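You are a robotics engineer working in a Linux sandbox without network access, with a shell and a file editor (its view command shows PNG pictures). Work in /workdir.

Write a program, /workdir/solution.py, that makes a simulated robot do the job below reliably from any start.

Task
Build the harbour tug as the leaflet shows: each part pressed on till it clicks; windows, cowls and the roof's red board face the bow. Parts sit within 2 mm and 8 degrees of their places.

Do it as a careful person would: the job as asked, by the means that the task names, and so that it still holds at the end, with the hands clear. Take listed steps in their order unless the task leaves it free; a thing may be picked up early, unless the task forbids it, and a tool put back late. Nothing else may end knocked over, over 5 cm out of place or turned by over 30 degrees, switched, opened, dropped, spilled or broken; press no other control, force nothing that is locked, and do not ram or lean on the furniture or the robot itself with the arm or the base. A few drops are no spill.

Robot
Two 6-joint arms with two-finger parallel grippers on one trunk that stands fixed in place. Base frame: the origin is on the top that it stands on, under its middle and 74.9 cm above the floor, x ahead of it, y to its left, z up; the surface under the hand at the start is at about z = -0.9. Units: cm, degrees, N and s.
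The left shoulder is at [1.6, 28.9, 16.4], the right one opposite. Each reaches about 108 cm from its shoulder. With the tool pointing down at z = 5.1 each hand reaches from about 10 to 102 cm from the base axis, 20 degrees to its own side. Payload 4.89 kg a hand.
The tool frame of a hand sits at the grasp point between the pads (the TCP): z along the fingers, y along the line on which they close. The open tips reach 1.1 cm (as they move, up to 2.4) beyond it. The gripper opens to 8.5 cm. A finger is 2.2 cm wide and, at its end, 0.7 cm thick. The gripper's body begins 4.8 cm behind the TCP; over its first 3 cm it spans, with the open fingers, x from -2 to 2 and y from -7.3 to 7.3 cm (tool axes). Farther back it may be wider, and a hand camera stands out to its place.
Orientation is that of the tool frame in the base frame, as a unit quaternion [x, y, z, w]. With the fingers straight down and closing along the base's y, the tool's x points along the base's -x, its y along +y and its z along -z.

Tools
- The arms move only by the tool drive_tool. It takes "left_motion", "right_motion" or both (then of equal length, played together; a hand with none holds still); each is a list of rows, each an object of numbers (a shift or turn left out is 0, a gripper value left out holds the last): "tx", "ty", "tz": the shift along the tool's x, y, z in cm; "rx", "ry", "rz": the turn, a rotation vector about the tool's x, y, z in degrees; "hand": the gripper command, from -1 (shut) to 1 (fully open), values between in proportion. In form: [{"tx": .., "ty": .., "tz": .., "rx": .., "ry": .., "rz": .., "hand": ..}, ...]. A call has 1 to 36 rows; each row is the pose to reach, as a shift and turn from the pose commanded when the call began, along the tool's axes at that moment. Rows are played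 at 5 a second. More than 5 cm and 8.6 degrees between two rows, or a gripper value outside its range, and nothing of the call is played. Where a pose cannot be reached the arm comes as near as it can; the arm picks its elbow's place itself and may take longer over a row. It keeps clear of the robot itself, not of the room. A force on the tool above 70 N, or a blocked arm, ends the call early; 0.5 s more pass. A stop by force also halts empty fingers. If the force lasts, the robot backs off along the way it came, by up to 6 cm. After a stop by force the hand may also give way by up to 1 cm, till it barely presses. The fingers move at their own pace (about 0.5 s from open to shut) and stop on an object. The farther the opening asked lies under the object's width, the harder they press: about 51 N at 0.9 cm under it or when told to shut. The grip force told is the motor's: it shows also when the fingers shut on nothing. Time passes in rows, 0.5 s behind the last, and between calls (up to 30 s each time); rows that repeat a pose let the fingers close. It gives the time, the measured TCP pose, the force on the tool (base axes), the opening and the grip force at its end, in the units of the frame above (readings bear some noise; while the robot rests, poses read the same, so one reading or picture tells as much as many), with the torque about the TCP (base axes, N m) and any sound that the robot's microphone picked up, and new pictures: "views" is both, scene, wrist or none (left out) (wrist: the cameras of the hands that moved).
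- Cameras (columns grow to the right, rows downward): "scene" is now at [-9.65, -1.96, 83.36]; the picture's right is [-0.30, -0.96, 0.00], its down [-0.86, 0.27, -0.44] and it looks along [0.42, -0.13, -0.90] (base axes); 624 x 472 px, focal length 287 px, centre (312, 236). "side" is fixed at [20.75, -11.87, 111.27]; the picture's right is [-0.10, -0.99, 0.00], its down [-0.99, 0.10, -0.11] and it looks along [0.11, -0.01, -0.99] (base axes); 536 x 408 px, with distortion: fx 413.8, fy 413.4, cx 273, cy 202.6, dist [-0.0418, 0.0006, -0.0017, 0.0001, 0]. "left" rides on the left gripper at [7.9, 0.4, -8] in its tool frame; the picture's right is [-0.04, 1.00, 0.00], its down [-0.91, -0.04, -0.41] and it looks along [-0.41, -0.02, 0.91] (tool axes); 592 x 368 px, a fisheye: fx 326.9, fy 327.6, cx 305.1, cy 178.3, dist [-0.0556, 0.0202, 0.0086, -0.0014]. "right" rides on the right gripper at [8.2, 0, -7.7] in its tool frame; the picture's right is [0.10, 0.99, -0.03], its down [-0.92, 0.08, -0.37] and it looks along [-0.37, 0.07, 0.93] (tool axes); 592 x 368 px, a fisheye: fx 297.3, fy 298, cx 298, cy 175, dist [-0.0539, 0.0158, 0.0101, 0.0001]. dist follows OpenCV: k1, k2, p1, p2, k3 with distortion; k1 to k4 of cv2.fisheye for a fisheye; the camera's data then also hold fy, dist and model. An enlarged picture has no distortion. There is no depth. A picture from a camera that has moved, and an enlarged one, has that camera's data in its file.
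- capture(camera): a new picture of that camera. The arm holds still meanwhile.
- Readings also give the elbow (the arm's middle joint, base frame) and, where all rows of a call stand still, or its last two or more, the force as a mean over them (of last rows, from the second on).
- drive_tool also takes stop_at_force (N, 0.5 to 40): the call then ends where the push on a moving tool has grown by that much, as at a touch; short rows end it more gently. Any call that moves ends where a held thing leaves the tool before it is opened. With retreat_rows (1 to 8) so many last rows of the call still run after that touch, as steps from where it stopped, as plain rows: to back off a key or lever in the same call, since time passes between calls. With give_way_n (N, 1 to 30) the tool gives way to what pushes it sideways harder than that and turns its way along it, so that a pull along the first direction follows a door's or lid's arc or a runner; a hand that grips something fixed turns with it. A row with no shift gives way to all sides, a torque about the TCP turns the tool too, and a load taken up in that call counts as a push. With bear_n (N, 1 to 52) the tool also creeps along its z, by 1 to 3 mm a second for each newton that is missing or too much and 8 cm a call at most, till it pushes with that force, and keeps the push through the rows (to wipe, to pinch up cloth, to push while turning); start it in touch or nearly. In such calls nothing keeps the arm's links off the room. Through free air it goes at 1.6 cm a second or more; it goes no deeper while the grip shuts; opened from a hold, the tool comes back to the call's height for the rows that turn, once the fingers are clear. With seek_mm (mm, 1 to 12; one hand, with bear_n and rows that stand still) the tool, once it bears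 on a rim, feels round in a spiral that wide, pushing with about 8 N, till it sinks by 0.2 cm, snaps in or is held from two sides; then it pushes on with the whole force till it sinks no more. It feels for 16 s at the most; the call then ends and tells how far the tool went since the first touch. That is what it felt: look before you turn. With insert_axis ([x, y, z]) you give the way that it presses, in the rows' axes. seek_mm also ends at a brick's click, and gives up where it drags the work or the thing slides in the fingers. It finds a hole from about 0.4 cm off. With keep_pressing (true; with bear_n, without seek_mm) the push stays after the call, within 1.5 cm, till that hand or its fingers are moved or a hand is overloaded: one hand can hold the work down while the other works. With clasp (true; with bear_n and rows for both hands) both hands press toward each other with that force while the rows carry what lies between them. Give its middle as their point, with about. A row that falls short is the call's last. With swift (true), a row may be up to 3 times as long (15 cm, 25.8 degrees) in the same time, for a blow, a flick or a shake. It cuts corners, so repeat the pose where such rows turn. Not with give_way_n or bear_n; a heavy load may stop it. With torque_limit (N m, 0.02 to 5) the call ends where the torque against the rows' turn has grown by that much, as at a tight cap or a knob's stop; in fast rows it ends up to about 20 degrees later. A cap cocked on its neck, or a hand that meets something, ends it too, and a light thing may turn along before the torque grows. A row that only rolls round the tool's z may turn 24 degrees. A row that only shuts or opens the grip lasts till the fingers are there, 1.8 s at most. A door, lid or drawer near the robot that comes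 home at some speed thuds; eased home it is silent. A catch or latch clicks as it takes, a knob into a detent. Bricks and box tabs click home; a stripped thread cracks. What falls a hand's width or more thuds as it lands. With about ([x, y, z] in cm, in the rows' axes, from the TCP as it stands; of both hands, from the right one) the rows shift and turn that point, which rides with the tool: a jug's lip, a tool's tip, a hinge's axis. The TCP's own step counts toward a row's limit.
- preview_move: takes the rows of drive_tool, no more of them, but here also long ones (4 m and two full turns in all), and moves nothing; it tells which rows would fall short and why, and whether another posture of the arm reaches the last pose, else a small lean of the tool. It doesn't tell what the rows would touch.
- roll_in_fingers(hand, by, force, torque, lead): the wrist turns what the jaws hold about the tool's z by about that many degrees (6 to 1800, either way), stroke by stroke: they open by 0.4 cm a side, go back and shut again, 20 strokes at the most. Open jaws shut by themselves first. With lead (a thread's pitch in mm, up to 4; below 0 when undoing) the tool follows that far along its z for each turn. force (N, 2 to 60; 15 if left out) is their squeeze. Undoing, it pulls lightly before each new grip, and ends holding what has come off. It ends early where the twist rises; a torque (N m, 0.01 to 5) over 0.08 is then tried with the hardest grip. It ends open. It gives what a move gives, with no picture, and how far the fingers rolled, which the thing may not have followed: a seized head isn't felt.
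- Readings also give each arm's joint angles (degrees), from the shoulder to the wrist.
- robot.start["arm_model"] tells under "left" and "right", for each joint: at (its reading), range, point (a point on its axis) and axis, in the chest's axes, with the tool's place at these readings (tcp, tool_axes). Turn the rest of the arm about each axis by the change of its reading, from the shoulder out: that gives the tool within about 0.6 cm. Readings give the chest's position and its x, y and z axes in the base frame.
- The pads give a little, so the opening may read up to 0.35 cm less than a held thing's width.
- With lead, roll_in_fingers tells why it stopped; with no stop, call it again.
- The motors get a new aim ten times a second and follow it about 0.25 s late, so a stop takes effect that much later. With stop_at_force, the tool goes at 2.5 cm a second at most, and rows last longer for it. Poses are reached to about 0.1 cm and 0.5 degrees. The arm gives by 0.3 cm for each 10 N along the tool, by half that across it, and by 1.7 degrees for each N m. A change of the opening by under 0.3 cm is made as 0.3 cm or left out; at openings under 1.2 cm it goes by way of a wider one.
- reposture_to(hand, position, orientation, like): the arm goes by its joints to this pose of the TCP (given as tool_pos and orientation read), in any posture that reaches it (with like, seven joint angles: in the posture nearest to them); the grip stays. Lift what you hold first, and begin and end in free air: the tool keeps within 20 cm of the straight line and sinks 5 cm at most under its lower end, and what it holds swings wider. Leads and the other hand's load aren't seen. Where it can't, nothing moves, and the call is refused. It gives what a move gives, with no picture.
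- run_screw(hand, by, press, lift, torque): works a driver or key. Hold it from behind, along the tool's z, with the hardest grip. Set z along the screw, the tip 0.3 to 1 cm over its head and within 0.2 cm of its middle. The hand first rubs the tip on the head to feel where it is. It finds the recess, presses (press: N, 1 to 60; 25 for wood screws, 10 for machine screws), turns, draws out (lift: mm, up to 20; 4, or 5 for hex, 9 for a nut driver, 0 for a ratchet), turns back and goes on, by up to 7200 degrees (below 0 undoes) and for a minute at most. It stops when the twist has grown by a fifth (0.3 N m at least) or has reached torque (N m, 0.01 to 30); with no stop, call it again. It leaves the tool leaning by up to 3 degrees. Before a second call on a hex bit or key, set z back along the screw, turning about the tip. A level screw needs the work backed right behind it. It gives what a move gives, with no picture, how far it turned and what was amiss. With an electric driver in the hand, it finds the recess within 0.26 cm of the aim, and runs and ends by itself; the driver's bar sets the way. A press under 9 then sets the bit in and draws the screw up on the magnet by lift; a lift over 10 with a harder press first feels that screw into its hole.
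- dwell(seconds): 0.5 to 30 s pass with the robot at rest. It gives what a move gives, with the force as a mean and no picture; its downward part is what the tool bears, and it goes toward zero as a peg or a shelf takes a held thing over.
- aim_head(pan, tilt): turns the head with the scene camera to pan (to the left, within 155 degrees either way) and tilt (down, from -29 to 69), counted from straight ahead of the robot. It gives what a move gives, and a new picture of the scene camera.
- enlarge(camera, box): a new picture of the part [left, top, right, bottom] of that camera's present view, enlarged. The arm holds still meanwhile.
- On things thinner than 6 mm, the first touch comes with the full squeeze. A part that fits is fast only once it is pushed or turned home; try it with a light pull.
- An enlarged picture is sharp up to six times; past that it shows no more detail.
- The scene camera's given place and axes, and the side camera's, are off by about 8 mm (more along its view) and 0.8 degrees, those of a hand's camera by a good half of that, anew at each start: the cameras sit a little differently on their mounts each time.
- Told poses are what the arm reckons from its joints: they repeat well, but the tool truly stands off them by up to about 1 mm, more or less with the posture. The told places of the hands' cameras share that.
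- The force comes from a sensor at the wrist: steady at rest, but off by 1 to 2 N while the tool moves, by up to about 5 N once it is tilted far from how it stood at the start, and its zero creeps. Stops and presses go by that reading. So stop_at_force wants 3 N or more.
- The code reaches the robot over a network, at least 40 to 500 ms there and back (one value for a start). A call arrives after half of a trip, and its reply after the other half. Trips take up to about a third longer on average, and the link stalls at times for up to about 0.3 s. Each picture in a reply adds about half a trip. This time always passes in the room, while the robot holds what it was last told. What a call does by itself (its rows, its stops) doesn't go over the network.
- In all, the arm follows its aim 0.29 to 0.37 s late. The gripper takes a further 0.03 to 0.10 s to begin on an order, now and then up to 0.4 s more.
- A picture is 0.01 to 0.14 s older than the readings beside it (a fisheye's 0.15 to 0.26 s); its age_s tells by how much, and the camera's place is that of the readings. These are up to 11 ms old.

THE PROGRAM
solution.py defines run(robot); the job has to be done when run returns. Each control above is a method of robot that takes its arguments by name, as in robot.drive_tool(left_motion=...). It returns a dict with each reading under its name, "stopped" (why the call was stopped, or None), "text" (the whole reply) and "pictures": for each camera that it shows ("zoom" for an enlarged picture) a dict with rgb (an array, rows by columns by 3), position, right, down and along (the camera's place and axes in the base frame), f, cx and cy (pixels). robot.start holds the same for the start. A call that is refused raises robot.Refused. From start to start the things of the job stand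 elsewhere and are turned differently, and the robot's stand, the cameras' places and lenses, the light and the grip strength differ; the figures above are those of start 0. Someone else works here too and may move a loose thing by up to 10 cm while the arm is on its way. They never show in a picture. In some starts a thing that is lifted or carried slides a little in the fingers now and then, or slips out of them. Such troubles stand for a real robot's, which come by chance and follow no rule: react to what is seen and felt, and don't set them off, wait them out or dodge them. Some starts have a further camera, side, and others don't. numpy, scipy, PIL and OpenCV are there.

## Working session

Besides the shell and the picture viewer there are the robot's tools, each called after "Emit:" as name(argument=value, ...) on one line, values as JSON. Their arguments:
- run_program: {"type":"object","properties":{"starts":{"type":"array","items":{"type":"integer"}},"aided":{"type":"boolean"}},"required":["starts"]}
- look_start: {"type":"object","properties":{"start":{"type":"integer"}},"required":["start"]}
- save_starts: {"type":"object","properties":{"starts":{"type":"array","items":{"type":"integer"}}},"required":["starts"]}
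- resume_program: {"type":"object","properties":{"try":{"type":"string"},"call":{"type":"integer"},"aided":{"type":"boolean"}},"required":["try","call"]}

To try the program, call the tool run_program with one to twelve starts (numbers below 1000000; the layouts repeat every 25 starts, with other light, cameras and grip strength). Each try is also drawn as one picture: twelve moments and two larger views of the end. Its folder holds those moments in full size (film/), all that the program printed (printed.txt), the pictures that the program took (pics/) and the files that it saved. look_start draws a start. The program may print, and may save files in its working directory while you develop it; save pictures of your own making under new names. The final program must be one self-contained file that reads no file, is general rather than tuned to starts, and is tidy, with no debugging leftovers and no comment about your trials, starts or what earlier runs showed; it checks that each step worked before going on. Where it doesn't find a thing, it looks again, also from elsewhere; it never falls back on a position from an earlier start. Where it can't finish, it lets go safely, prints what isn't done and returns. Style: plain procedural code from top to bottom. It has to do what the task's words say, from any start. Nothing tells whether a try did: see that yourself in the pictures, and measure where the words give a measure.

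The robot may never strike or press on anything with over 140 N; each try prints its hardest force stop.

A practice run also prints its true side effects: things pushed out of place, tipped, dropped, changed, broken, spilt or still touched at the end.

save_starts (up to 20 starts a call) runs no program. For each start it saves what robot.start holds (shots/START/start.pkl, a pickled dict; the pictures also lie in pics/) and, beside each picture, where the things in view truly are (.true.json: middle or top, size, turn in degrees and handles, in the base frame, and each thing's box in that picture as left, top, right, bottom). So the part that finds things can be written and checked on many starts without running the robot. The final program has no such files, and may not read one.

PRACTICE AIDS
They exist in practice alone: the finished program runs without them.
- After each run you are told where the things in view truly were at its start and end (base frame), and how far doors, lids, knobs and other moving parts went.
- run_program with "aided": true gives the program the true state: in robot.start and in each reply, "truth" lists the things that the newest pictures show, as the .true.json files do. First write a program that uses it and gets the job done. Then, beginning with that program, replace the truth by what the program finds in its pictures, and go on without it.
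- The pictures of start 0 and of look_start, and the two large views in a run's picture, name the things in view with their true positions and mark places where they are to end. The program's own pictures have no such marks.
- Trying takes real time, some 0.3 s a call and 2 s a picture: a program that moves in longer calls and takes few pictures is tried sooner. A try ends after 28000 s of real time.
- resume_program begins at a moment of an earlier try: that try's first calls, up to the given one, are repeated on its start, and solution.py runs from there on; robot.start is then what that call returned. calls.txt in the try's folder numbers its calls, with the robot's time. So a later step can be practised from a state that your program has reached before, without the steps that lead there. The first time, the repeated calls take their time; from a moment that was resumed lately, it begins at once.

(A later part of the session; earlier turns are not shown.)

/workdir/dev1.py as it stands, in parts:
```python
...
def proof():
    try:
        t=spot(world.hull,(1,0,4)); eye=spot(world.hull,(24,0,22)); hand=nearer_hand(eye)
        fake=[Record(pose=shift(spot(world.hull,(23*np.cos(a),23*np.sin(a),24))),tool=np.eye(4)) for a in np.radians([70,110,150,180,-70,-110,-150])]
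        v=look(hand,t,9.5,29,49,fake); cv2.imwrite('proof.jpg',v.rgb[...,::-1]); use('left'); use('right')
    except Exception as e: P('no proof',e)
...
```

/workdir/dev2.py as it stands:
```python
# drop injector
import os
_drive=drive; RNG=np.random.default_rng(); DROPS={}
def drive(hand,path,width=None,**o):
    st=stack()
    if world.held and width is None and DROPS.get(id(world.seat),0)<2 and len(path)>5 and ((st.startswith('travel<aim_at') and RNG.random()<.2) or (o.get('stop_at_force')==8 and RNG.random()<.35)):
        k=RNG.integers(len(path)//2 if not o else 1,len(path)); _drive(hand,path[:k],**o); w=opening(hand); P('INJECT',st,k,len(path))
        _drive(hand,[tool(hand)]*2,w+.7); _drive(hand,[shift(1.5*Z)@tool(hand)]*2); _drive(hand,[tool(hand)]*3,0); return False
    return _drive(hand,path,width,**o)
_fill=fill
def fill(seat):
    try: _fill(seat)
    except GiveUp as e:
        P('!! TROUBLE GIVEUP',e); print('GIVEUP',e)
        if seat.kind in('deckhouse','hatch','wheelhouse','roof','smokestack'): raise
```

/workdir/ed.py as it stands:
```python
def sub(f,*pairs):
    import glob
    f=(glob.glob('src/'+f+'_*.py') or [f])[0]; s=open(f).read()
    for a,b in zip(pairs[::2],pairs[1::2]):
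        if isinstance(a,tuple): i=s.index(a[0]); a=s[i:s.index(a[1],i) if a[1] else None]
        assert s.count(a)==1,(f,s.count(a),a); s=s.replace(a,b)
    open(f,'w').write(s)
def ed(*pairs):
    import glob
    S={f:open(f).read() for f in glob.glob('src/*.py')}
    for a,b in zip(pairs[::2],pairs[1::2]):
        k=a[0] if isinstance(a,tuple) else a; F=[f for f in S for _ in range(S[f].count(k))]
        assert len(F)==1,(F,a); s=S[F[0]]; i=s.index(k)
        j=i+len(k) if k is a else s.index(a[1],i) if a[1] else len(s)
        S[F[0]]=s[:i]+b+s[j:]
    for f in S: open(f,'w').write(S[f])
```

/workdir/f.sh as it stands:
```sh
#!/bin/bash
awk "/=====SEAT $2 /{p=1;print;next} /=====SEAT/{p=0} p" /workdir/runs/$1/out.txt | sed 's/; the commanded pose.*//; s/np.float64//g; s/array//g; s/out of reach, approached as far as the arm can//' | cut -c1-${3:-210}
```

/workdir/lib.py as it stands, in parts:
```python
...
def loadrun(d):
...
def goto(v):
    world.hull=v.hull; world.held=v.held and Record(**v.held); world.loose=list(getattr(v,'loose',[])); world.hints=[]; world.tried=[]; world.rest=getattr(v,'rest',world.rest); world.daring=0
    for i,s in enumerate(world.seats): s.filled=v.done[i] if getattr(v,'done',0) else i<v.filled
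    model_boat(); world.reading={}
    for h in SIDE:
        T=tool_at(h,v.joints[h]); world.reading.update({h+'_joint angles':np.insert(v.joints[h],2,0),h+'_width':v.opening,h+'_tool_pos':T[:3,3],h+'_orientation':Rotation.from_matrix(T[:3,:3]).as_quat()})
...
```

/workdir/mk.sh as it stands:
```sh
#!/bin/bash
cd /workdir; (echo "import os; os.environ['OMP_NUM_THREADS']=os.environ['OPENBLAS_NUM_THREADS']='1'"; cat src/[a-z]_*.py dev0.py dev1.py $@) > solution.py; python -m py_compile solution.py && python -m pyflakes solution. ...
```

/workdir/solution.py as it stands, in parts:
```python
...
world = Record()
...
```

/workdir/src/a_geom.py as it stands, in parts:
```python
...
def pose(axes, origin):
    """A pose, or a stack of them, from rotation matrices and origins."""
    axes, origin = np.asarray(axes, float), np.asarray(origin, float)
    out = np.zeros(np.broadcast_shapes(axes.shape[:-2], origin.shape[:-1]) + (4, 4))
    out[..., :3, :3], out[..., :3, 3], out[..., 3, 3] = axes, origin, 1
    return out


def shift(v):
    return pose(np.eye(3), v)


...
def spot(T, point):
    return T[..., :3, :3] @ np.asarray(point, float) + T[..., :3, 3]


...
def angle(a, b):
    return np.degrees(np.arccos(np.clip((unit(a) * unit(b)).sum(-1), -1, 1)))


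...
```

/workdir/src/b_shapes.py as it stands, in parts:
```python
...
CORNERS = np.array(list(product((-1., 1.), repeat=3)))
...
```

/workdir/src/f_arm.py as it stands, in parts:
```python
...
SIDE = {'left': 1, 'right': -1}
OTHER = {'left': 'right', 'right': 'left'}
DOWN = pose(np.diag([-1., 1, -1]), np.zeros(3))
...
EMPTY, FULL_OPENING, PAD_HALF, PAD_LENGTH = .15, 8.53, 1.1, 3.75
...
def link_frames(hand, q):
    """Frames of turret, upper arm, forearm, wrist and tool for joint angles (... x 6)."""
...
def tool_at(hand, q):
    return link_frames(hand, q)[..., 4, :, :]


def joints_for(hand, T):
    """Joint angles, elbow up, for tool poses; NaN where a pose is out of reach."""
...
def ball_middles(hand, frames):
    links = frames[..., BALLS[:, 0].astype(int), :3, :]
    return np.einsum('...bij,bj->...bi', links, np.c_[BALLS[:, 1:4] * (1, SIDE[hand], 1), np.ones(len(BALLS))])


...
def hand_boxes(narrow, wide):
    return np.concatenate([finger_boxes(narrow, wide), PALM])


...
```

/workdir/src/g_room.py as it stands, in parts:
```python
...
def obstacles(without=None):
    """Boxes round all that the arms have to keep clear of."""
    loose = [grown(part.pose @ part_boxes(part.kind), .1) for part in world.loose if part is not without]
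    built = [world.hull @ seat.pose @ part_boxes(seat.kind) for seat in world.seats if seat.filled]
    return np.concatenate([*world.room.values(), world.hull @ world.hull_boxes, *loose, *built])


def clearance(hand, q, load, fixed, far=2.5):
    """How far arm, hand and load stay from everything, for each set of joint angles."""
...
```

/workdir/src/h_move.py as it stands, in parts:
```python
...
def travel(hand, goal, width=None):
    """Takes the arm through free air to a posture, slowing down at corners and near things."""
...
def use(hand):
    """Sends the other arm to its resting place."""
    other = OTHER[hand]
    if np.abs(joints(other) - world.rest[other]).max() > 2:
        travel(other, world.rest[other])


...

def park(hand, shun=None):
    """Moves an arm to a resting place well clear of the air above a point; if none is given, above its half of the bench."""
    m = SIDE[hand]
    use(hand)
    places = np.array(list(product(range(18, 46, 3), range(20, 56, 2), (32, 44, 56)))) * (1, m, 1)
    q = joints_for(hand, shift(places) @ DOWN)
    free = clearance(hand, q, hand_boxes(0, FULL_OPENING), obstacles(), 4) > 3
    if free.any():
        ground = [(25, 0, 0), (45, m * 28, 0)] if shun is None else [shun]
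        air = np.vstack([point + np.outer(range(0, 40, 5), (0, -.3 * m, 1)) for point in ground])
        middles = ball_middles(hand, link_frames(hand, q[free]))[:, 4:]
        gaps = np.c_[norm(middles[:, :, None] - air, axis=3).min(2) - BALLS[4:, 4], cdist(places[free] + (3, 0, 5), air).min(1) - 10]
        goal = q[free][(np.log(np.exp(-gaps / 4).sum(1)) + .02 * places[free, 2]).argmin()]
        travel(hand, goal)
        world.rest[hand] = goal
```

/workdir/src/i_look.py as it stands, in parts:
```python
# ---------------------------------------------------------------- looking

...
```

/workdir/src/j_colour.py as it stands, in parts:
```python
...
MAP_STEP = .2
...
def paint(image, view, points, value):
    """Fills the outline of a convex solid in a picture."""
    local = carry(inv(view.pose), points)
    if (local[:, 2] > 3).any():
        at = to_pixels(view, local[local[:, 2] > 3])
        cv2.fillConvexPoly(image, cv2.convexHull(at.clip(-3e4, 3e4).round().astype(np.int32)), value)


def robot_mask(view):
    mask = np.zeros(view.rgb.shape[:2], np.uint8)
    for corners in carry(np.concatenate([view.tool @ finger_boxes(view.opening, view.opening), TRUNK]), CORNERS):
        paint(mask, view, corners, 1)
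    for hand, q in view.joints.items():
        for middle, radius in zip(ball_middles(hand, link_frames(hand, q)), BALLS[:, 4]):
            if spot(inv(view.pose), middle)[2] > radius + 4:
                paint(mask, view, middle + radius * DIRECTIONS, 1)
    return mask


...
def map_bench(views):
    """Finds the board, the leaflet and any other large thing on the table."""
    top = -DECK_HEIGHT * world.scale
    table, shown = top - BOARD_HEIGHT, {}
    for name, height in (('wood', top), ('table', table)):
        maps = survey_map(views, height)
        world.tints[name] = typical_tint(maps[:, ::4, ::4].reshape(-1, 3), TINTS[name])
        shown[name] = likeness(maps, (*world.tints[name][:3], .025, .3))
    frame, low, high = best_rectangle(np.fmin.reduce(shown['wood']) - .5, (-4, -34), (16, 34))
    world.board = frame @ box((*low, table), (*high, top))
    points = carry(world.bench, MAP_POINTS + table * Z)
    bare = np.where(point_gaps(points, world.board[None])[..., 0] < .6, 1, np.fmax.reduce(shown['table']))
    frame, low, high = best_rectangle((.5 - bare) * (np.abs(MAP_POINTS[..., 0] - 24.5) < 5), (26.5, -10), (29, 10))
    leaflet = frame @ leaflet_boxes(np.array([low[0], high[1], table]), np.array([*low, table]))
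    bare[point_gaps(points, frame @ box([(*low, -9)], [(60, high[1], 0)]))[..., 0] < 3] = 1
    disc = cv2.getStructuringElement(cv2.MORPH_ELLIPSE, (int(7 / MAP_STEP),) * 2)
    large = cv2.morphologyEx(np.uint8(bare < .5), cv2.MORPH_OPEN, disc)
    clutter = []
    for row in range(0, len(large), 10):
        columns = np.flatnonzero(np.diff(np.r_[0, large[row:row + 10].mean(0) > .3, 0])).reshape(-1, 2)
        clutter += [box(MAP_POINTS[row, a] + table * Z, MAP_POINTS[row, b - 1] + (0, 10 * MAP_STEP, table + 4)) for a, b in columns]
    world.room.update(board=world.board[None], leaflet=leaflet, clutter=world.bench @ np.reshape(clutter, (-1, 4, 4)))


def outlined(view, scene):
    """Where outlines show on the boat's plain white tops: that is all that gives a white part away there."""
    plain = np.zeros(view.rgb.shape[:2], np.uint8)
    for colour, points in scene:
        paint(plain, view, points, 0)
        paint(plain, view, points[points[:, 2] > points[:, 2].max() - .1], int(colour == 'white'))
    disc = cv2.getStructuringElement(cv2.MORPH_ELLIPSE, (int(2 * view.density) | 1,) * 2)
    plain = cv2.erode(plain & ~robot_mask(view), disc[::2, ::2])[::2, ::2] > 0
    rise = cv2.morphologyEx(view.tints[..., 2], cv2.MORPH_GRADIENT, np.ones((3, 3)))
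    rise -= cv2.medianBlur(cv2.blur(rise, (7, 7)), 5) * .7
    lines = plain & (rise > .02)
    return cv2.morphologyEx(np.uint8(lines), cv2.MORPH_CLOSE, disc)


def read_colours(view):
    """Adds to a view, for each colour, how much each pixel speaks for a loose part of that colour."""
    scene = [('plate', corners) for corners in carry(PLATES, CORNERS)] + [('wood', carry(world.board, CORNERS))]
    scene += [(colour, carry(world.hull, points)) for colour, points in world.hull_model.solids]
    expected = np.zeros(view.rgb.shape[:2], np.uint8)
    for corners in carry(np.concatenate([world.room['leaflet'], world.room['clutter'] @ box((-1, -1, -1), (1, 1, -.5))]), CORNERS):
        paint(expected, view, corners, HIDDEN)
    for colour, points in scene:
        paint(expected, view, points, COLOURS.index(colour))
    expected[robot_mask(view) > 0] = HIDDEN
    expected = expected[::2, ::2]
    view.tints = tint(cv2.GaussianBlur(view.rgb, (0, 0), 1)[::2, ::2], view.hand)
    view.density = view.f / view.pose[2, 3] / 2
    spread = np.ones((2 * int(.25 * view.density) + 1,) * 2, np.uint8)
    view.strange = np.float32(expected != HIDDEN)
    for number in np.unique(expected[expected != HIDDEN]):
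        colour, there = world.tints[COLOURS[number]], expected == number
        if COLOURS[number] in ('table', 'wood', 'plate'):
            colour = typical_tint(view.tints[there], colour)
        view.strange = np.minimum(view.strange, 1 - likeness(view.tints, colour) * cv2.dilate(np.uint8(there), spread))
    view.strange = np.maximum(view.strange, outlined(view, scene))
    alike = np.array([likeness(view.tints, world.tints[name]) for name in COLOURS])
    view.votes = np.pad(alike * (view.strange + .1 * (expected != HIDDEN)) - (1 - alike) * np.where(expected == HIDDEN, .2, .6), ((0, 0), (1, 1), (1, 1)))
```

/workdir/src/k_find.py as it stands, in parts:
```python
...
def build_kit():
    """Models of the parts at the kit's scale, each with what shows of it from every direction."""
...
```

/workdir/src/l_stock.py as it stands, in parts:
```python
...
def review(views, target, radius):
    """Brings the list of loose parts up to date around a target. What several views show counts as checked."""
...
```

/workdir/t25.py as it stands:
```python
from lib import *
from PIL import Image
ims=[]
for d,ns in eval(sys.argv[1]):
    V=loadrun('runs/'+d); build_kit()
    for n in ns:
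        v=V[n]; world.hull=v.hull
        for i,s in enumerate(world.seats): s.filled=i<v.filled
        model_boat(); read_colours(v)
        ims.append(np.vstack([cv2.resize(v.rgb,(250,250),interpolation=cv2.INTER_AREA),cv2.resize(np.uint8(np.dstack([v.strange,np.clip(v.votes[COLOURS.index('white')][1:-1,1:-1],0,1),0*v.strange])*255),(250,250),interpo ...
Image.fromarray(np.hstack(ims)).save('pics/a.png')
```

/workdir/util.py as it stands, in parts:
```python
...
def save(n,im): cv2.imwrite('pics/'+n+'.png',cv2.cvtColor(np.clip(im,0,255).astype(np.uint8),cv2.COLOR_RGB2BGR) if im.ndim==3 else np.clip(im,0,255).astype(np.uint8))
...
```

```bash
cd /workdir && cat > /tmp/e.py <<'EOF'
import sys; sys.path.insert(0,'/workdir')
from ed import *
ed(('def park(hand, shun=None):','# ---------------------------------------------------------------- looking'),'''def park(hand, shun=None):
    """Moves an arm to rest where it least hinders the other one's work at a point or, if none is given, around the hull."""
    m, other = SIDE[hand], OTHER[hand]
    use(hand)
    places = np.array(list(product(range(18, 46, 3), range(20, 56, 2), (32, 44, 56)))) * (1, m, 1)
    q = joints_for(hand, shift(places) @ DOWN)
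    free = clearance(hand, q, hand_boxes(0, FULL_OPENING), obstacles(), 4) > 3
    ground = np.array(list(product((15, 30, 45), (0, m * 15), [5])) if shun is None else [shun])
    work = joints_for(other, shift(np.vstack([ground, ground + 15 * Z])) @ DOWN)
    work = work[np.isfinite(work[:, 0])]
    if free.any() and len(work):
        air = ball_middles(other, link_frames(other, work)).reshape(-1, 3)
        own = np.concatenate([ball_middles(hand, link_frames(hand, q[free]))[:, 4:], places[free, None] + 5 * CORNERS + 5 * Z], 1)
        crowding = [np.log(np.exp(-cdist(points, air) / 5).sum()) for points in own]
        goal = q[free][(crowding + .02 * places[free, 2]).argmin()]
        travel(hand, goal)
        world.rest[hand] = goal


''')
EOF
python /tmp/e.py; cat > /tmp/t.py <<'EOF'
import sys; sys.path.insert(0,'/workdir')
from lib import *
import lib
lib.travel=lambda h,g,w=None: print(h,tool_at(h,g)[:3,3].round(),g.round(),end=' | ')
lib.use=lambda h:None
for d in sorted(glob.glob('runs/02[01]_*')):
    V=loadrun(d); build_kit(); goto(V[30]); print(d,world.hull[:3,3].round())
    t=time.time()
    for h in SIDE: park(h)
    print(time.time()-t)
    for h in SIDE: park(h,np.array([14,SIDE[h]*30,0.]))
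    print()
EOF
export OMP_NUM_THREADS=1; python /tmp/t.py
```

```text
runs/020_start36 [28.  8.  4.]
left [18. 20. 56.] [ 29. -26.  75.  49.  90.  29.] | right [ 18. -28.  56.] [  3. -34.  77.  43.  90.   3.] | 0.03889870643615723
left [18. 20. 56.] [ 29. -26.  75.  49.  90.  29.] | right [ 45. -22.  32.] [  9. -10. 103.  93.  90.   9.] | 
runs/020_start38 [29. -6.  5.]
left [18. 20. 56.] [ 29. -26.  75.  49.  90.  29.] | right [ 18. -20.  56.] [ 29. -26.  75.  49.  90.  29.] | 0.04317069053649902
left [18. 20. 56.] [ 29. -26.  75.  49.  90.  29.] | right [ 18. -20.  56.] [ 29. -26.  75.  49.  90.  29.] | 
runs/020_start41 [32. -3.  4.]
left [18. 20. 56.] [ 29. -26.  75.  49.  90.  29.] | right [ 18. -20.  56.] [ 29. -26.  75.  49.  90.  29.] | 0.042559146881103516
left [18. 20. 56.] [ 29. -26.  75.  49.  90.  29.] | right [ 18. -20.  56.] [ 29. -26.  75.  49.  90.  29.] | 
runs/020_start57 [ 29. -12.   4.]
left [18. 20. 56.] [ 29. -26.  75.  49.  90.  29.] | right [ 18. -20.  56.] [ 29. -26.  75.  49.  90.  29.] | 0.04266023635864258
left [18. 20. 56.] [ 29. -26.  75.  49.  90.  29.] | right [ 18. -20.  56.] [ 29. -26.  75.  49.  90.  29.] | 
runs/021_start100 [ 31. -10.   4.]
left [18. 20. 56.] [ 29. -26.  75.  49.  90.  29.] | right [ 18. -20.  56.] [ 29. -26.  75.  49.  90.  29.] | 0.047937631607055664
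left [18. 20. 56.] [ 29. -26.  75.  49.  90.  29.] | right [ 18. -20.  56.] [ 29. -26.  75.  49.  90.  29.] | 
runs/021_start101 [28.  5.  4.]
left [18. 20. 56.] [ 29. -26.  75.  49.  90.  29.] | right [ 18. -28.  56.] [  3. -34.  77.  43.  90.   3.] | 0.04074454307556152
left [18. 20. 56.] [ 29. -26.  75.  49.  90.  29.] | right [ 42. -20.  32.] [ 13. -12. 105.  92.  90.  13.] | 
runs/021_start107 [ 29. -12.   4.]
left [18. 20. 56.] [ 29. -26.  75.  49.  90.  29.] | right [ 18. -20.  56.] [ 29. -26.  75.  49.  90.  29.] | 0.04109311103820801
left [18. 20. 56.] [ 29. -26.  75.  49.  90.  29.] | right [ 18. -20.  56.] [ 29. -26.  75.  49.  90.  29.] | 
runs/021_start111 [29.  8.  4.]
left [18. 20. 56.] [ 29. -26.  75.  49.  90.  29.] | right [ 18. -28.  56.] [  3. -34.  77.  43.  90.   3.] | 0.03911423683166504
left [18. 20. 56.] [ 29. -26.  75.  49.  90.  29.] | right [ 45. -22.  32.] [  9. -10. 103.  93.  90.   9.] | Traceback (most recent call last):
  File "/tmp/e.py", line 3, in <module>
    ed(('def park(hand, shun=None):','# ---------------------------------------------------------------- looking'),'''def park(hand, shun=None):
    ~~^^^^^^^^^^^^^^^^^^^^^^^^^^^^^^^^^^^^^^^^^^^^^^^^^^^^^^^^^^^^^^^^^^^^^^^^^^^^^^^^^^^^^^^^^^^^^^^^^^^^^^^^^^^^^^^^^^^^^^^^^^^^^^^^^^^^^^^^^^
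        """Moves an arm to rest where it least hinders the other one's work at a point or, if none is given, around the hull."""
        ^^^^^^^^^^^^^^^^^^^^^^^^^^^^^^^^^^^^^^^^^^^^^^^^^^^^^^^^^^^^^^^^^^^^^^^^^^^^^^^^^^^^^^^^^^^^^^^^^^^^^^^^^^^^^^^^^^^^^^^^
    ...<16 lines>...
    
    
    ''')
    ^^^^
  File "/workdir/ed.py", line 14, in ed
    j=i+len(k) if k is a else s.index(a[1],i) if a[1] else len(s)
                              ~~~~~~~^^^^^^^^
ValueError: substring not found
```

```bash
cd /workdir && sed -i "s/,'# ---------------------------------------------------------------- looking')/,None)/" /tmp/e.py && python /tmp/e.py; export OMP_NUM_THREADS=1; python /tmp/t.py
```

```text
runs/020_start36 [28.  8.  4.]
left [18. 28. 56.] [  3. -34.  77.  43.  90.   3.] | right [ 18. -28.  56.] [  3. -34.  77.  43.  90.   3.] | 0.05585360527038574
left [18. 20. 56.] [ 29. -26.  75.  49.  90.  29.] | right [ 45. -22.  32.] [  9. -10. 103.  93.  90.   9.] | 
runs/020_start38 [29. -6.  5.]
left [18. 28. 56.] [  3. -34.  77.  43.  90.   3.] | right [ 18. -28.  56.] [  3. -34.  77.  43.  90.   3.] | 0.07339191436767578
left [18. 20. 56.] [ 29. -26.  75.  49.  90.  29.] | right [ 18. -20.  56.] [ 29. -26.  75.  49.  90.  29.] | 
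runs/020_start41 [32. -3.  4.]
left [18. 28. 56.] [  3. -34.  77.  43.  90.   3.] | right [ 18. -28.  56.] [  3. -34.  77.  43.  90.   3.] | 0.08008956909179688
left [18. 20. 56.] [ 29. -26.  75.  49.  90.  29.] | right [ 18. -20.  56.] [ 29. -26.  75.  49.  90.  29.] | 
runs/020_start57 [ 29. -12.   4.]
left [18. 28. 56.] [  3. -34.  77.  43.  90.   3.] | right [ 18. -28.  56.] [  3. -34.  77.  43.  90.   3.] | 0.0746307373046875
left [18. 20. 56.] [ 29. -26.  75.  49.  90.  29.] | right [ 18. -20.  56.] [ 29. -26.  75.  49.  90.  29.] | 
runs/021_start100 [ 31. -10.   4.]
left [18. 28. 56.] [  3. -34.  77.  43.  90.   3.] | right [ 18. -28.  56.] [  3. -34.  77.  43.  90.   3.] | 0.07849359512329102
left [18. 20. 56.] [ 29. -26.  75.  49.  90.  29.] | right [ 18. -20.  56.] [ 29. -26.  75.  49.  90.  29.] | 
runs/021_start101 [28.  5.  4.]
left [18. 28. 56.] [  3. -34.  77.  43.  90.   3.] | right [ 18. -28.  56.] [  3. -34.  77.  43.  90.   3.] | 0.061957359313964844
left [18. 20. 56.] [ 29. -26.  75.  49.  90.  29.] | right [ 45. -20.  32.] [ 12.  -9. 102.  93.  90.  12.] | 
runs/021_start107 [ 29. -12.   4.]
left [18. 28. 56.] [  3. -34.  77.  43.  90.   3.] | right [ 18. -28.  56.] [  3. -34.  77.  43.  90.   3.] | 0.0827341079711914
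left [18. 20. 56.] [ 29. -26.  75.  49.  90.  29.] | right [ 18. -20.  56.] [ 29. -26.  75.  49.  90.  29.] | 
runs/021_start111 [29.  8.  4.]
left [18. 28. 56.] [  3. -34.  77.  43.  90.   3.] | right [ 18. -28.  56.] [  3. -34.  77.  43.  90.   3.] | 0.05841875076293945
left [18. 20. 56.] [ 29. -26.  75.  49.  90.  29.] | right [ 45. -22.  32.] [  9. -10. 103.  93.  90.   9.] | 
```

```bash
cd /workdir && export OMP_NUM_THREADS=1; rm -f pics/a.png; python t25.py "[('020_start36',[92,93,94]),('020_start57',[92,94])]"; python - <<'EOF'
from PIL import Image
import glob
fs=sorted(glob.glob('/workdir/runs/*/proof.jpg')); print(fs)
im=Image.new('RGB',(420*len(fs),420))
for i,f in enumerate(fs): im.paste(Image.open(f).resize((420,420)),(420*i,0))
im.save('/workdir/pics/b.png')
EOF
```

```text
['/workdir/runs/021_start100/proof.jpg', '/workdir/runs/021_start107/proof.jpg', '/workdir/runs/021_start111/proof.jpg']
```

View /workdir/pics/a.png

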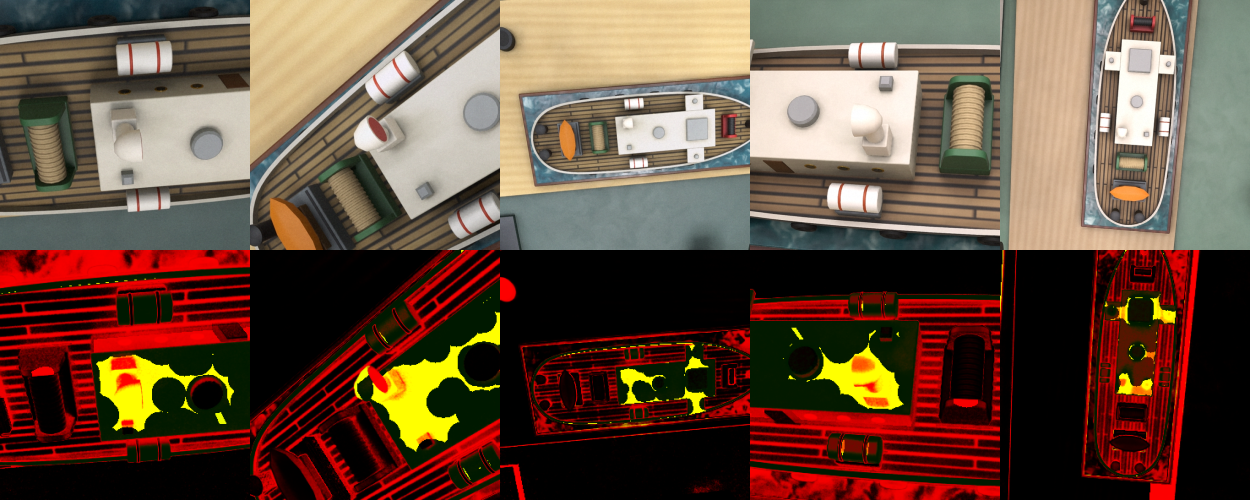

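View /workdir/pics/b.png

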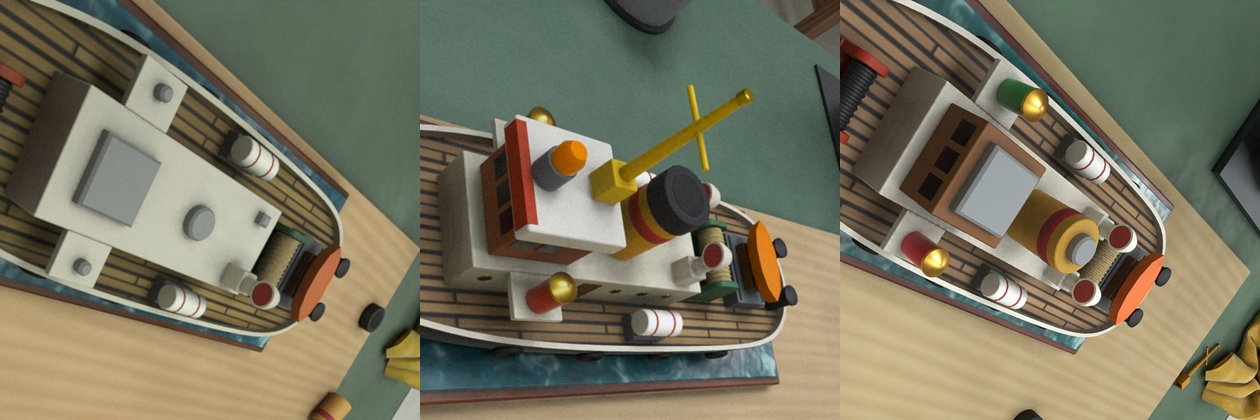

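```bash
cd /workdir && cat > /tmp/e.py <<'EOF'
import sys; sys.path.insert(0,'/workdir')
from ed import *
ed(('    disc = cv2.getStructuringElement(cv2.MORPH_ELLIPSE, (int(2 * view.density) | 1,) * 2)','def read_colours'),'''    disc = cv2.getStructuringElement(cv2.MORPH_ELLIPSE, (int(1.4 * view.density) | 1,) * 2)
    plain = cv2.erode(plain & ~robot_mask(view), disc)[::2, ::2] > 0
    smooth = cv2.GaussianBlur(view.tints[..., 2], (0, 0), 1.2)
    detail = np.abs(smooth - cv2.GaussianBlur(smooth, (0, 0), 2.5))
    lines = plain & (detail > max(.008, 5 * np.median(np.r_[0, detail[plain]])))
    return cv2.morphologyEx(np.uint8(lines), cv2.MORPH_CLOSE, disc)


''')
EOF
python /tmp/e.py; export OMP_NUM_THREADS=1; rm -f pics/a.png; python t25.py "[('020_start36',[92,93,94]),('020_start57',[92,94])]"
```

```text
(no output)
```

View /workdir/pics/a.png

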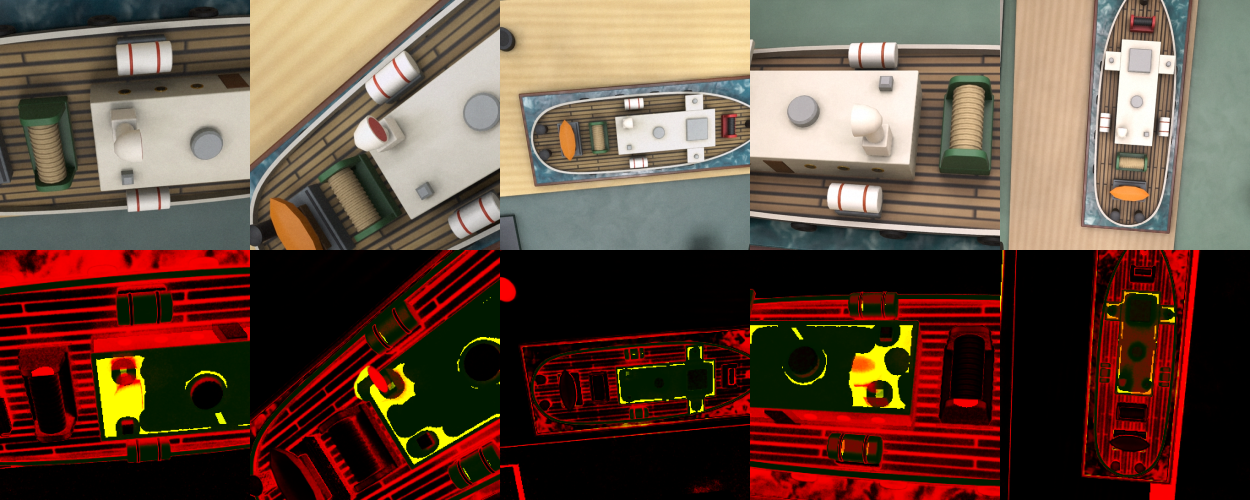

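```bash
cd /workdir && cat > /tmp/e.py <<'EOF'
import sys; sys.path.insert(0,'/workdir')
from ed import *
ed(('    smooth = cv2.GaussianBlur(view.tints[..., 2], (0, 0), 1.2)','def read_colours'),'''    rise = cv2.morphologyEx(cv2.blur(view.tints[..., 2], (2, 2)), cv2.MORPH_GRADIENT, np.ones((3, 3)))
    ridge = cv2.morphologyEx(rise, cv2.MORPH_TOPHAT, np.ones((5, 5)))
    lines = plain & (ridge > max(.015, 8 * np.median(np.r_[0, ridge[plain]])))
    return cv2.morphologyEx(np.uint8(lines), cv2.MORPH_CLOSE, disc)


''')
EOF
python /tmp/e.py; export OMP_NUM_THREADS=1; rm -f pics/a.png; python t25.py "[('020_start36',[92,93,94]),('020_start57',[92,94])]"
```

```text
(no output)
```

View /workdir/pics/a.png

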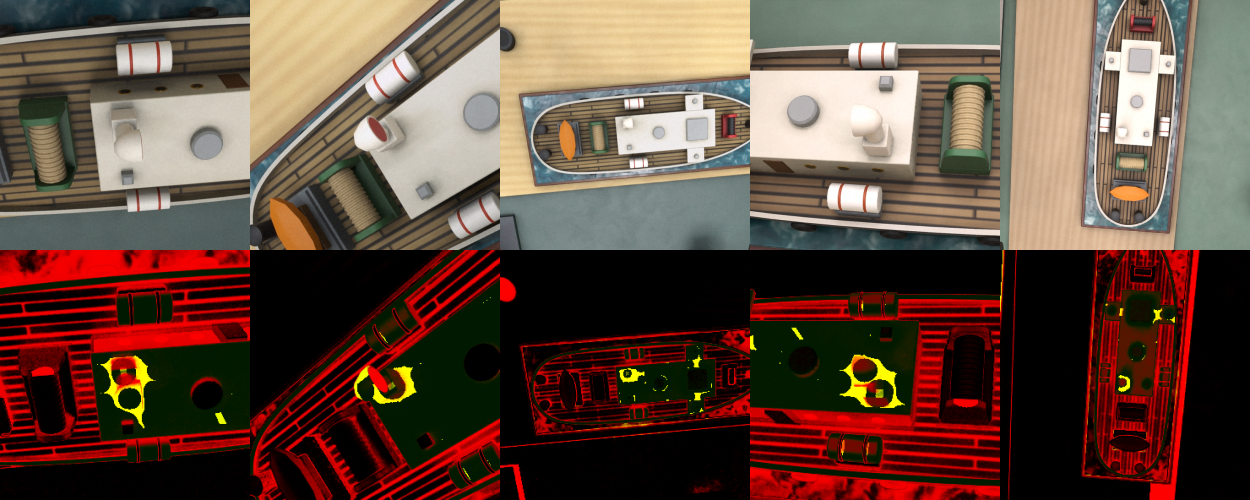

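```bash
cd /workdir && cat > /tmp/e.py <<'EOF'
import sys; sys.path.insert(0,'/workdir')
from ed import *
ed('''    disc = cv2.getStructuringElement(cv2.MORPH_ELLIPSE, (int(1.4 * view.density) | 1,) * 2)
    plain = cv2.erode(plain & ~robot_mask(view), disc)''','''    plain = cv2.erode(plain & ~robot_mask(view), disc(1.4 * view.density))''',
'cv2.MORPH_CLOSE, disc)','cv2.MORPH_CLOSE, disc(2 * view.density))',
'''    disc = cv2.getStructuringElement(cv2.MORPH_ELLIPSE, (int(7 / MAP_STEP),) * 2)
''','','cv2.MORPH_OPEN, disc)','cv2.MORPH_OPEN, disc(7 / MAP_STEP))',
'def robot_mask(view):','''def disc(diameter):
    return cv2.getStructuringElement(cv2.MORPH_ELLIPSE, (int(diameter) | 1,) * 2)


def robot_mask(view):''')
EOF
python /tmp/e.py; cat > t26.py <<'EOF'
from lib import *
# usage: t26.py "[(run,[[n,m],[k]])]"  -> what review finds
for d,sets in eval(sys.argv[1]):
    V=loadrun('runs/'+d); build_kit()
    for ns in sets:
        goto(V[ns[0]]); t=time.time()
        if '-k' not in sys.argv: world.loose=[]
        review([V[n] for n in ns],V[ns[0]].target,3 if len(ns)>1 else 18)
        print(d,ns,round(time.time()-t),[(p.kind,spot(inv(world.hull),p.middle).round(1).tolist(),round(p.support,2),round(float(p.votes),2),int(angle(p.pose[:3,2],Z))) for p in world.loose],'HINTS',[(p.kind,spot(inv(world.hull),p.middle).round().tolist(),round(float(p.votes),2)) for p in world.hints])
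EOF
export OMP_NUM_THREADS=1; python t26.py "[('020_start36',[[92,93],[94]]),('020_start57',[[92,93],[94]])]" | sed 's/np.float64//g'
```

```text
020_start36 [92, 93] 3 [('cowl', [-3.5, 1.8, 4.7], (0.63), 0.57, 0)] HINTS []
020_start36 [94] 1 [('cowl', [6.0, -3.1, 3.2], (0.52), 0.36, 85)] HINTS [('roof', [-2.0, 0.0, 3.0], 0.25), ('roof', [-2.0, 1.0, 5.0], 0.64), ('roof', [-3.0, 1.0, 6.0], 0.61), ('cowl', [-3.0, 1.0, 3.0], 0.89), ('roof', [5.0, 2.0, 5.0], 0.26), ('cowl', [-2.0, 1.0, 3.0], 0.79), ('cowl', [-4.0, 2.0, 3.0], 0.61), ('cowl', [-4.0, 1.0, 3.0], 0.53), ('cowl', [6.0, 3.0, 4.0], 0.64), ('cowl', [7.0, 2.0, 3.0], 0.44)]
020_start57 [92, 93] 4 [('cowl', [-3.4, 1.7, 4.5], (0.64), 0.69, 2)] HINTS []
020_start57 [94] 1 [('cowl', [5.6, -3.1, 3.1], (0.52), 0.39, 86)] HINTS [('cowl', [-3.0, 1.0, 3.0], 0.51), ('cowl', [-4.0, 1.0, 4.0], 0.42), ('cowl', [-4.0, 1.0, 5.0], 0.73), ('cowl', [-3.0, 1.0, 4.0], 0.64)]
```

```bash
cd /workdir && cat > /tmp/e.py <<'EOF'
import sys; sys.path.insert(0,'/workdir')
from ed import *
ed(('    plain = np.zeros(view.rgb.shape[:2], np.uint8)','    rise = cv2.morph'),'''    tops = np.zeros(view.rgb.shape[:2], np.uint16)
    for number, (colour, points) in enumerate(scene):
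        paint(tops, view, points, 0)
        paint(tops, view, points[points[:, 2] > points[:, 2].max() - .1], number * (colour == 'white'))
    tops[robot_mask(view) > 0] = 0
    plain = ((tops > 0) & (cv2.morphologyEx(tops, cv2.MORPH_GRADIENT, disc(1.4 * view.density)) == 0))[::2, ::2]
''')
EOF
python /tmp/e.py; export OMP_NUM_THREADS=1; python t26.py "[('020_start36',[[92,93],[94]]),('020_start57',[[92,93],[94]])]" | sed 's/np.float64//g'; ./mk.sh dev2.py
```

```text
020_start36 [92, 93] 4 [('cowl', [-3.5, 1.8, 4.7], (0.63), 0.57, 0)] HINTS []
020_start36 [94] 1 [] HINTS [('roof', [-3.0, 1.0, 5.0], 0.63), ('roof', [-3.0, 0.0, 3.0], 0.25), ('roof', [-2.0, 0.0, 3.0], 0.23), ('roof', [-2.0, 1.0, 5.0], 0.64), ('cowl', [-3.0, 1.0, 3.0], 0.89), ('roof', [5.0, 2.0, 5.0], 0.25), ('cowl', [-2.0, 1.0, 3.0], 0.79), ('cowl', [-4.0, 2.0, 3.0], 0.61), ('cowl', [-4.0, 1.0, 3.0], 0.53), ('cowl', [6.0, 2.0, 4.0], 0.65), ('cowl', [7.0, -2.0, 3.0], 0.39)]
020_start57 [92, 93] 4 [('cowl', [-3.4, 1.7, 4.5], (0.64), 0.69, 2)] HINTS []
020_start57 [94] 1 [] HINTS [('cowl', [-3.0, 1.0, 3.0], 0.49), ('cowl', [6.0, -3.0, 4.0], 0.59), ('cowl', [-4.0, 2.0, 4.0], 0.42), ('cowl', [5.0, -2.0, 3.0], 0.3), ('cowl', [6.0, -3.0, 3.0], 0.3), ('cowl', [-4.0, 1.0, 5.0], 0.72)]
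```

Emit:
run_program(starts=[102,103])

```text
start 102: the program ran to its end; ended at 4102 s after 1627 calls; force stops 0; side effects: none; picture: runs/022_start102/film.png
truly, at the start (base frame, cm): deckhouse middle [40.7, 3.8, 2.1], turned 95.0 degrees; towing winch middle [41.6, 32.2, 1.9], turned -8.0 degrees; engine hatch middle [41.8, -8.9, 1.3], turned -164.0 degrees; lifeboat middle [47.3, 41.0, 1.1], turned 124.0 degrees; anchor windlass middle [20.9, -41.1, 0.4], turned 26.0 degrees; wheelhouse middle [30.5, -21.1, 2.1], turned -173.0 degrees; wheelhouse roof middle [43.9, -34.4, 1.2], turned 100.0 degrees; signal mast middle [34.5, 50.3, 0.0], turned -124.0 degrees; roof beacon middle [46.8, -23.3, 0.2], turned -86.0 degrees; smokestack middle [20.7, 34.6, 1.9], turned 172.0 degrees; smokestack crown middle [39.0, 43.8, 1.0], turned 109.0 degrees; bollard middle [17.8, 44.5, 1.1], turned 32.0 degrees; bollard middle [44.0, 51.2, 0.3], turned -16.0 degrees; bollard middle [12.9, -26.9, 0.3], turned 155.0 degrees; life raft middle [38.9, 51.3, 0.3], turned -81.0 degrees; life raft middle [26.2, -41.5, 0.3], turned 84.0 degrees
truly, at the end (base frame, cm): deckhouse middle [25.6, 1.7, 6.4], turned -90.0 degrees; towing winch middle [25.6, 12.0, 6.1], turned -90.0 degrees; engine hatch middle [25.6, 16.5, 5.5], turned -90.0 degrees; lifeboat middle [31.5, -32.3, 1.4], turned 1.0 degrees; anchor windlass middle [25.6, -8.7, 5.8], turned -90.0 degrees; wheelhouse middle [25.6, -2.9, 9.2], turned -90.0 degrees; wheelhouse roof middle [25.6, -2.9, 11.1], turned -90.0 degrees; signal mast middle [25.6, -1.4, 15.5], turned -90.0 degrees; roof beacon middle [25.6, -4.4, 12.5], turned 105.0 degrees; smokestack middle [25.6, 2.9, 9.8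], turned -108.0 degrees; smokestack crown middle [25.6, 2.9, 12.1], turned -164.0 degrees; bollard middle [20.2, 55.2, 0.3], turned -72.0 degrees; bollard middle [44.0, 51.2, 0.3], turned -16.0 degrees; bollard middle [27.6, 20.5, 5.7], turned 168.0 degrees; life raft middle [30.1, 6.2, 5.7], turned 90.0 degrees; life raft middle [21.1, 5.6, 6.1], turned -90.0 degrees
Trying again: the arm has no free way.
Trying again: the bollard slipped out of the fingers.
GIVEUP the bollard is not to be found
GIVEUP the bollard is not to be found
Trying again: the arm has no free way.
Trying again: the arm has no free way.
Trying again: the arm has no free way.
Trying again: the arm has no free way.
Trying again: the life raft slipped out of the fingers.
Trying again: the life raft slipped out of the fingers.
Trying again: the arm has no free way.
Trying again: the arm has no free way.
Trying again: the arm has no free way.
Trying again: the arm has no free way.
Trying again: the arm has no free way.
Trying again: the arm has no free way.
Trying again: the arm has no free way.
Trying again: the arm has no free way.
Trying again: the arm has no free way.
Trying again: the arm has no free way.
GIVEUP the life raft could not be fitted
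Trying again: the windlass slipped out of the fingers.
Trying again: the hatch slipped out of the fingers.
Trying again: the winch slipped out of the fingers.
Trying again: the winch slipped out of the fingers.
Trying again: the lifeboat slipped out of the fingers.
Trying again: the lifeboat is no longer where it was.
Trying again: the lifeboat is no longer where it was.
Trying again: the lifeboat is no longer where it was.
Trying again: the arm has no free way.
GIVEUP the lifeboat could not be fitted
Trying again: the cowl slipped out of the fingers.
Trying again: the smokestack slipped out of the fingers.
Trying again: something is in the way of grasping the beacon.
Trying again: the beacon slipped out of the fingers.
Trying again: the beacon has not clicked home.
Trying again: the beacon has not clicked home.
The tug is built.

start 103: the program ran to its end; ended at 174 s after 71 calls; force stops 0; side effects: none; picture: runs/022_start103/film.png
truly, at the start (base frame, cm): deckhouse middle [43.0, -2.4, 2.2], turned 77.0 degrees; towing winch middle [48.7, 27.6, 2.0], turned 51.0 degrees; engine hatch middle [41.2, -14.3, 1.4], turned 91.0 degrees; lifeboat middle [54.2, 42.7, 0.8], turned 149.0 degrees; anchor windlass middle [47.8, -39.2, 0.6], turned -6.0 degrees; wheelhouse middle [34.5, -47.6, 1.9], turned 100.0 degrees; wheelhouse roof middle [21.5, -29.5, 1.3], turned -127.0 degrees; signal mast middle [39.3, 20.8, 1.0], turned -152.0 degrees; roof beacon middle [42.9, -48.2, 0.4], turned -179.0 degrees; smokestack middle [36.5, 43.6, 1.2], turned -150.0 degrees; smokestack crown middle [35.0, 37.5, 1.2], turned -95.0 degrees; bollard middle [47.7, 16.5, 1.2], turned 44.0 degrees; bollard middle [30.1, 35.4, 1.2], turned -89.0 degrees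; bollard middle [27.7, -40.6, 1.2], turned -24.0 degrees; life raft middle [25.5, 40.5, 1.2], turned -124.0 degrees; life raft middle [14.5, -24.8, 0.4], turned -127.0 degrees
truly, at the end (base frame, cm): deckhouse middle [43.0, -2.4, 2.2], turned 77.0 degrees; towing winch middle [48.7, 27.6, 2.0], turned 51.0 degrees; engine hatch middle [41.2, -14.3, 1.4], turned 91.0 degrees; lifeboat middle [54.2, 42.7, 0.8], turned 149.0 degrees; anchor windlass middle [47.8, -39.2, 0.6], turned -6.0 degrees; wheelhouse middle [34.5, -47.6, 1.9], turned 100.0 degrees; wheelhouse roof middle [21.5, -29.5, 1.3], turned -127.0 degrees; signal mast middle [39.3, 20.8, 1.0], turned -152.0 degrees; roof beacon middle [42.9, -48.2, 0.4], turned -179.0 degrees; smokestack middle [36.5, 43.6, 1.2], turned -150.0 degrees; smokestack crown middle [35.0, 37.5, 1.2], turned -95.0 degrees; bollard middle [47.7, 16.6, 1.2], turned 44.0 degrees; bollard middle [30.1, 35.4, 1.2], turned -89.0 degrees; bollard middle [27.7, -40.6, 1.2], turned -24.0 degrees; life raft middle [25.5, 40.5, 1.2], turned -124.0 degrees; life raft middle [14.5, -24.8, 0.4], turned -127.0 degrees
Not finished: the arm has no free way. Not fitted: bollard, bollard, bollard, life raft, life raft, windlass, hatch, winch, lifeboat, deckhouse, cowl, cowl, red light, green light, wheelhouse, smokestack, roof, crown, mast, beacon.
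```

```bash
cd /workdir; tail -12 runs/022_start103/out.txt | cut -c1-220; grep PARK runs/022_start10*/out.txt; python sm.py runs/022_start102 | cut -c1-900
```

```text
photo 17 look<survey right [ 29.48 -25.52   0.56] [ 30.16 -25.36  44.1 ] [ 22. -14. 100.  72.  99. -37.] cpu 16
 #60 149.0 travel<look<survey r 7 [17.21, -18.68, 33.65] F [-0.3, 0.2, -0.4] w 8.48
photo 18 look<survey right [  6.55 -23.76   0.56] [ 16.3  -23.43  42.92] [ 33. -22. 106.  60.  90. -28.] cpu 17
 #63 152.6 travel<look<survey r 9 [11.63, 3.96, 35.33] F [-0.3, 0.0, -0.7] w 8.48
photo 19 look<survey right [ 8.31 -0.83  0.56] [ 8.78 -0.94 44.12] [65.  2. 84. 72. 88.  4.] cpu 17
 #66 156.1 travel<look<survey r 8 [33.61, 2.79, 35.12] F [0.1, 0.3, -0.5] w 8.48
photo 20 look<survey right [31.24 -2.59  0.56] [30.5  -2.01 43.92] [ 46.  12.  74.  71.  94. -14.] cpu 17
 #68 160.0 travel<look<survey r 11 [56.8, 0.19, 35.3] F [-0.4, 0.0, 0.1] w 8.48
photo 21 look<survey right [54.18 -4.36  0.56] [53.73 -4.78 43.97] [ 30.  32.  46.  65.  97. -28.] cpu 17
!! TROUBLE survey the arm has no free way
 #71 174.2 travel<use<<lambda> r 32 [18.01, -28.1, 56.08] F [0.2, -0.1, -0.3] w 8.48
END cpu 23
runs/022_start102/out.txt:PARK left None [  2.79 -34.39  77.26  42.87  90.     2.79]
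runs/022_start102/out.txt:PARK right None [  2.79 -34.39  77.26  42.87  90.     2.79]
runs/022_start103/out.txt:PARK left None [  2.79 -34.39  77.26  42.87  90.     2.79]
runs/022_start103/out.txt:PARK right None [  2.79 -34.39  77.26  42.87  90.     2.79]
runs/022_start102

 0 bollard #90: !!inspect the arm has no free way [r 49/37v c0.5] !!drive the bollard slipped out of the fingers [l 9/74 c1.5] h16 |P 9@3 7@14 -3@22* -2@4
 1 bollard #193: !!GIVEUP the bollard is not to be found
 2 bollard #394: !!GIVEUP the bollard is not to be found
 3 life raft #540: [none] [D l 0/0 c-0.3] [l 44/45v c0.1] h19 |P 12@3 10@13 5@24 3@31 -6@41* -1@7
 4 life raft #585: [l 22/67 c4.1] !!pick_up the arm has no free way [r 22/67 c2.0] !!pick_up the arm has no free way [l 22/67 c6.3] !!pick_up the arm has no free way [r 22/67 c5.4] !!pick_up the arm has no free way [r 22/67 c8.5] !!drive the life raft slipped out of the fingers [l 30/60 c3.2] !!drive the life raft slipped out of the fingers !!inspect the arm has no free way !!inspect the arm has no free way !!inspect the arm has no free way !!inspect the arm has no free way !!inspect the arm has no free way !!inspect the arm has no free way !!inspect the arm has no free way !!inspect the arm has no free way !!inspect the arm has no free way !!inspect the arm has no free way !!GIVEUP the life raft could not be fitted
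 5 windlass #710: [r 42/59 c2.9] !!drive the windlass slipped out of the fingers [l 38/52 c0.8] h30 |P 8@5 7@14 4@24 -7@31* -4@5
 6 hatch #762: [r 0/0 c-2.1] !!drive the hatch slipped out of the fingers |P 7@5 6@13 4@25 -8@31* -7@6
 7 winch #829: [l 0/0 c-2.7]*: thud !!drive the winch slipped out of the fingers [l 0/0 c-2.6] !!drive the winch slipped out of the fingers [none] [D l 3/15v c-0.4] [l 60/29v c0.1] h20 |P 9@3 5@14 -5@22* -1@3
 8 lifeboat #904: [l 16/0 c-1.6] !!drive the lifeboat slipped out of the fingers [none] [D l 7/7 c32.5] [none] [D l 41/44v c32.0] [none] [D l 2/0 c29.4] [none] [D l 4/6v c29.6] [none] [D l 2/6 c29.8] [none] [D l 10/0 c30.5] !!pick_up the lifeboat is no longer where it was [none] [D r 8/6v c31.6] !!pick_up the lifeboat is no longer where it was [none] [D r 0/6 c30.6] [none] [D r 9/0 c30.6] !!pick_up the lifeboat is no longer where it was [none] [D l 16/8 c30.8] [none] [D r 11/0 c30.6] [none] [D r 3/14 c31.2] !!pick_up the arm has no free way [none] [D l 4/14v c31.4] [none] [D l 13/21 c30.2] [none] [D r 8/14 c30.2] !!GIVEUP the lifeboat could not be fitted
 9 deckhouse #1144: [l 0/0 c-2.7] h10 |P 11@3 9@15 8@23 -4@31* -3@5
 10 cowl #1174: [l 46/45v c1.7]*: thud !!drive the cowl slipped out of the fingers [l 38/52 c1.6] h25 |P 11@3 8@14 -2@23* 1@6
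 11 cowl #1218: [l 52/37v c1.7] h12 |P 16@2 9@13 -2@23* 1@5
 12 red light #1244: [r 58/30v c1.0] h25 |P 14@4 11@15 3@23* 4@3
 13 green light #1271: [r 50/37v c1.1] h22 |P 16@3 10@15 0@22* 2@5
 14 wheelhouse #1298: [r 0/0 c-2.5] h17 |P 16@5 14@15 3@20* 4@6
 15 smokestack #1328: [none] [D l 30/30v c-1.3] [l 44/45v c-0.7] !!drive the smokestack slipped out of the fingers |P 12@2 10@14 -2@23* -1@6
 16 roof #1373: [r 0/0 c-2.3] h47 h59 h45 h51 h48 h60 h12(-7,-12) |P 15@3 12@15 4@23* 6@6
 17 crown #1426: [l 0/0 c-1.0] h13 |P 10@5 7@15 6@22 -4@31* -1@5
 18 mast #1454: [none] [D l 4/4 c0.0] [l 55/37v c1.2] h18 |P 9@4 7@14 2@23 -6@33* -1@5
 19 beacon #1498: [none] [D r 0/0 c3.0] touch !!pick_up something is in the way of grasping the beacon [none] [D l 1/0 c3.8] [r 59/30v c2.0]*: thud !!drive the beacon slipped out of the fingers [none] [D r 1/0 c3.2] [r 14/75 c2.1] h16 |P 17@5 15@15 13@23 3@30* 2@41*: pop 1@50* 4@6 |P 3@5 2@15 1@24 1@33 1@41 0@50 3@6 [r 0/0 c-0.7] !!pick_up the beacon holds on its peg |P 15@3 15@3
```

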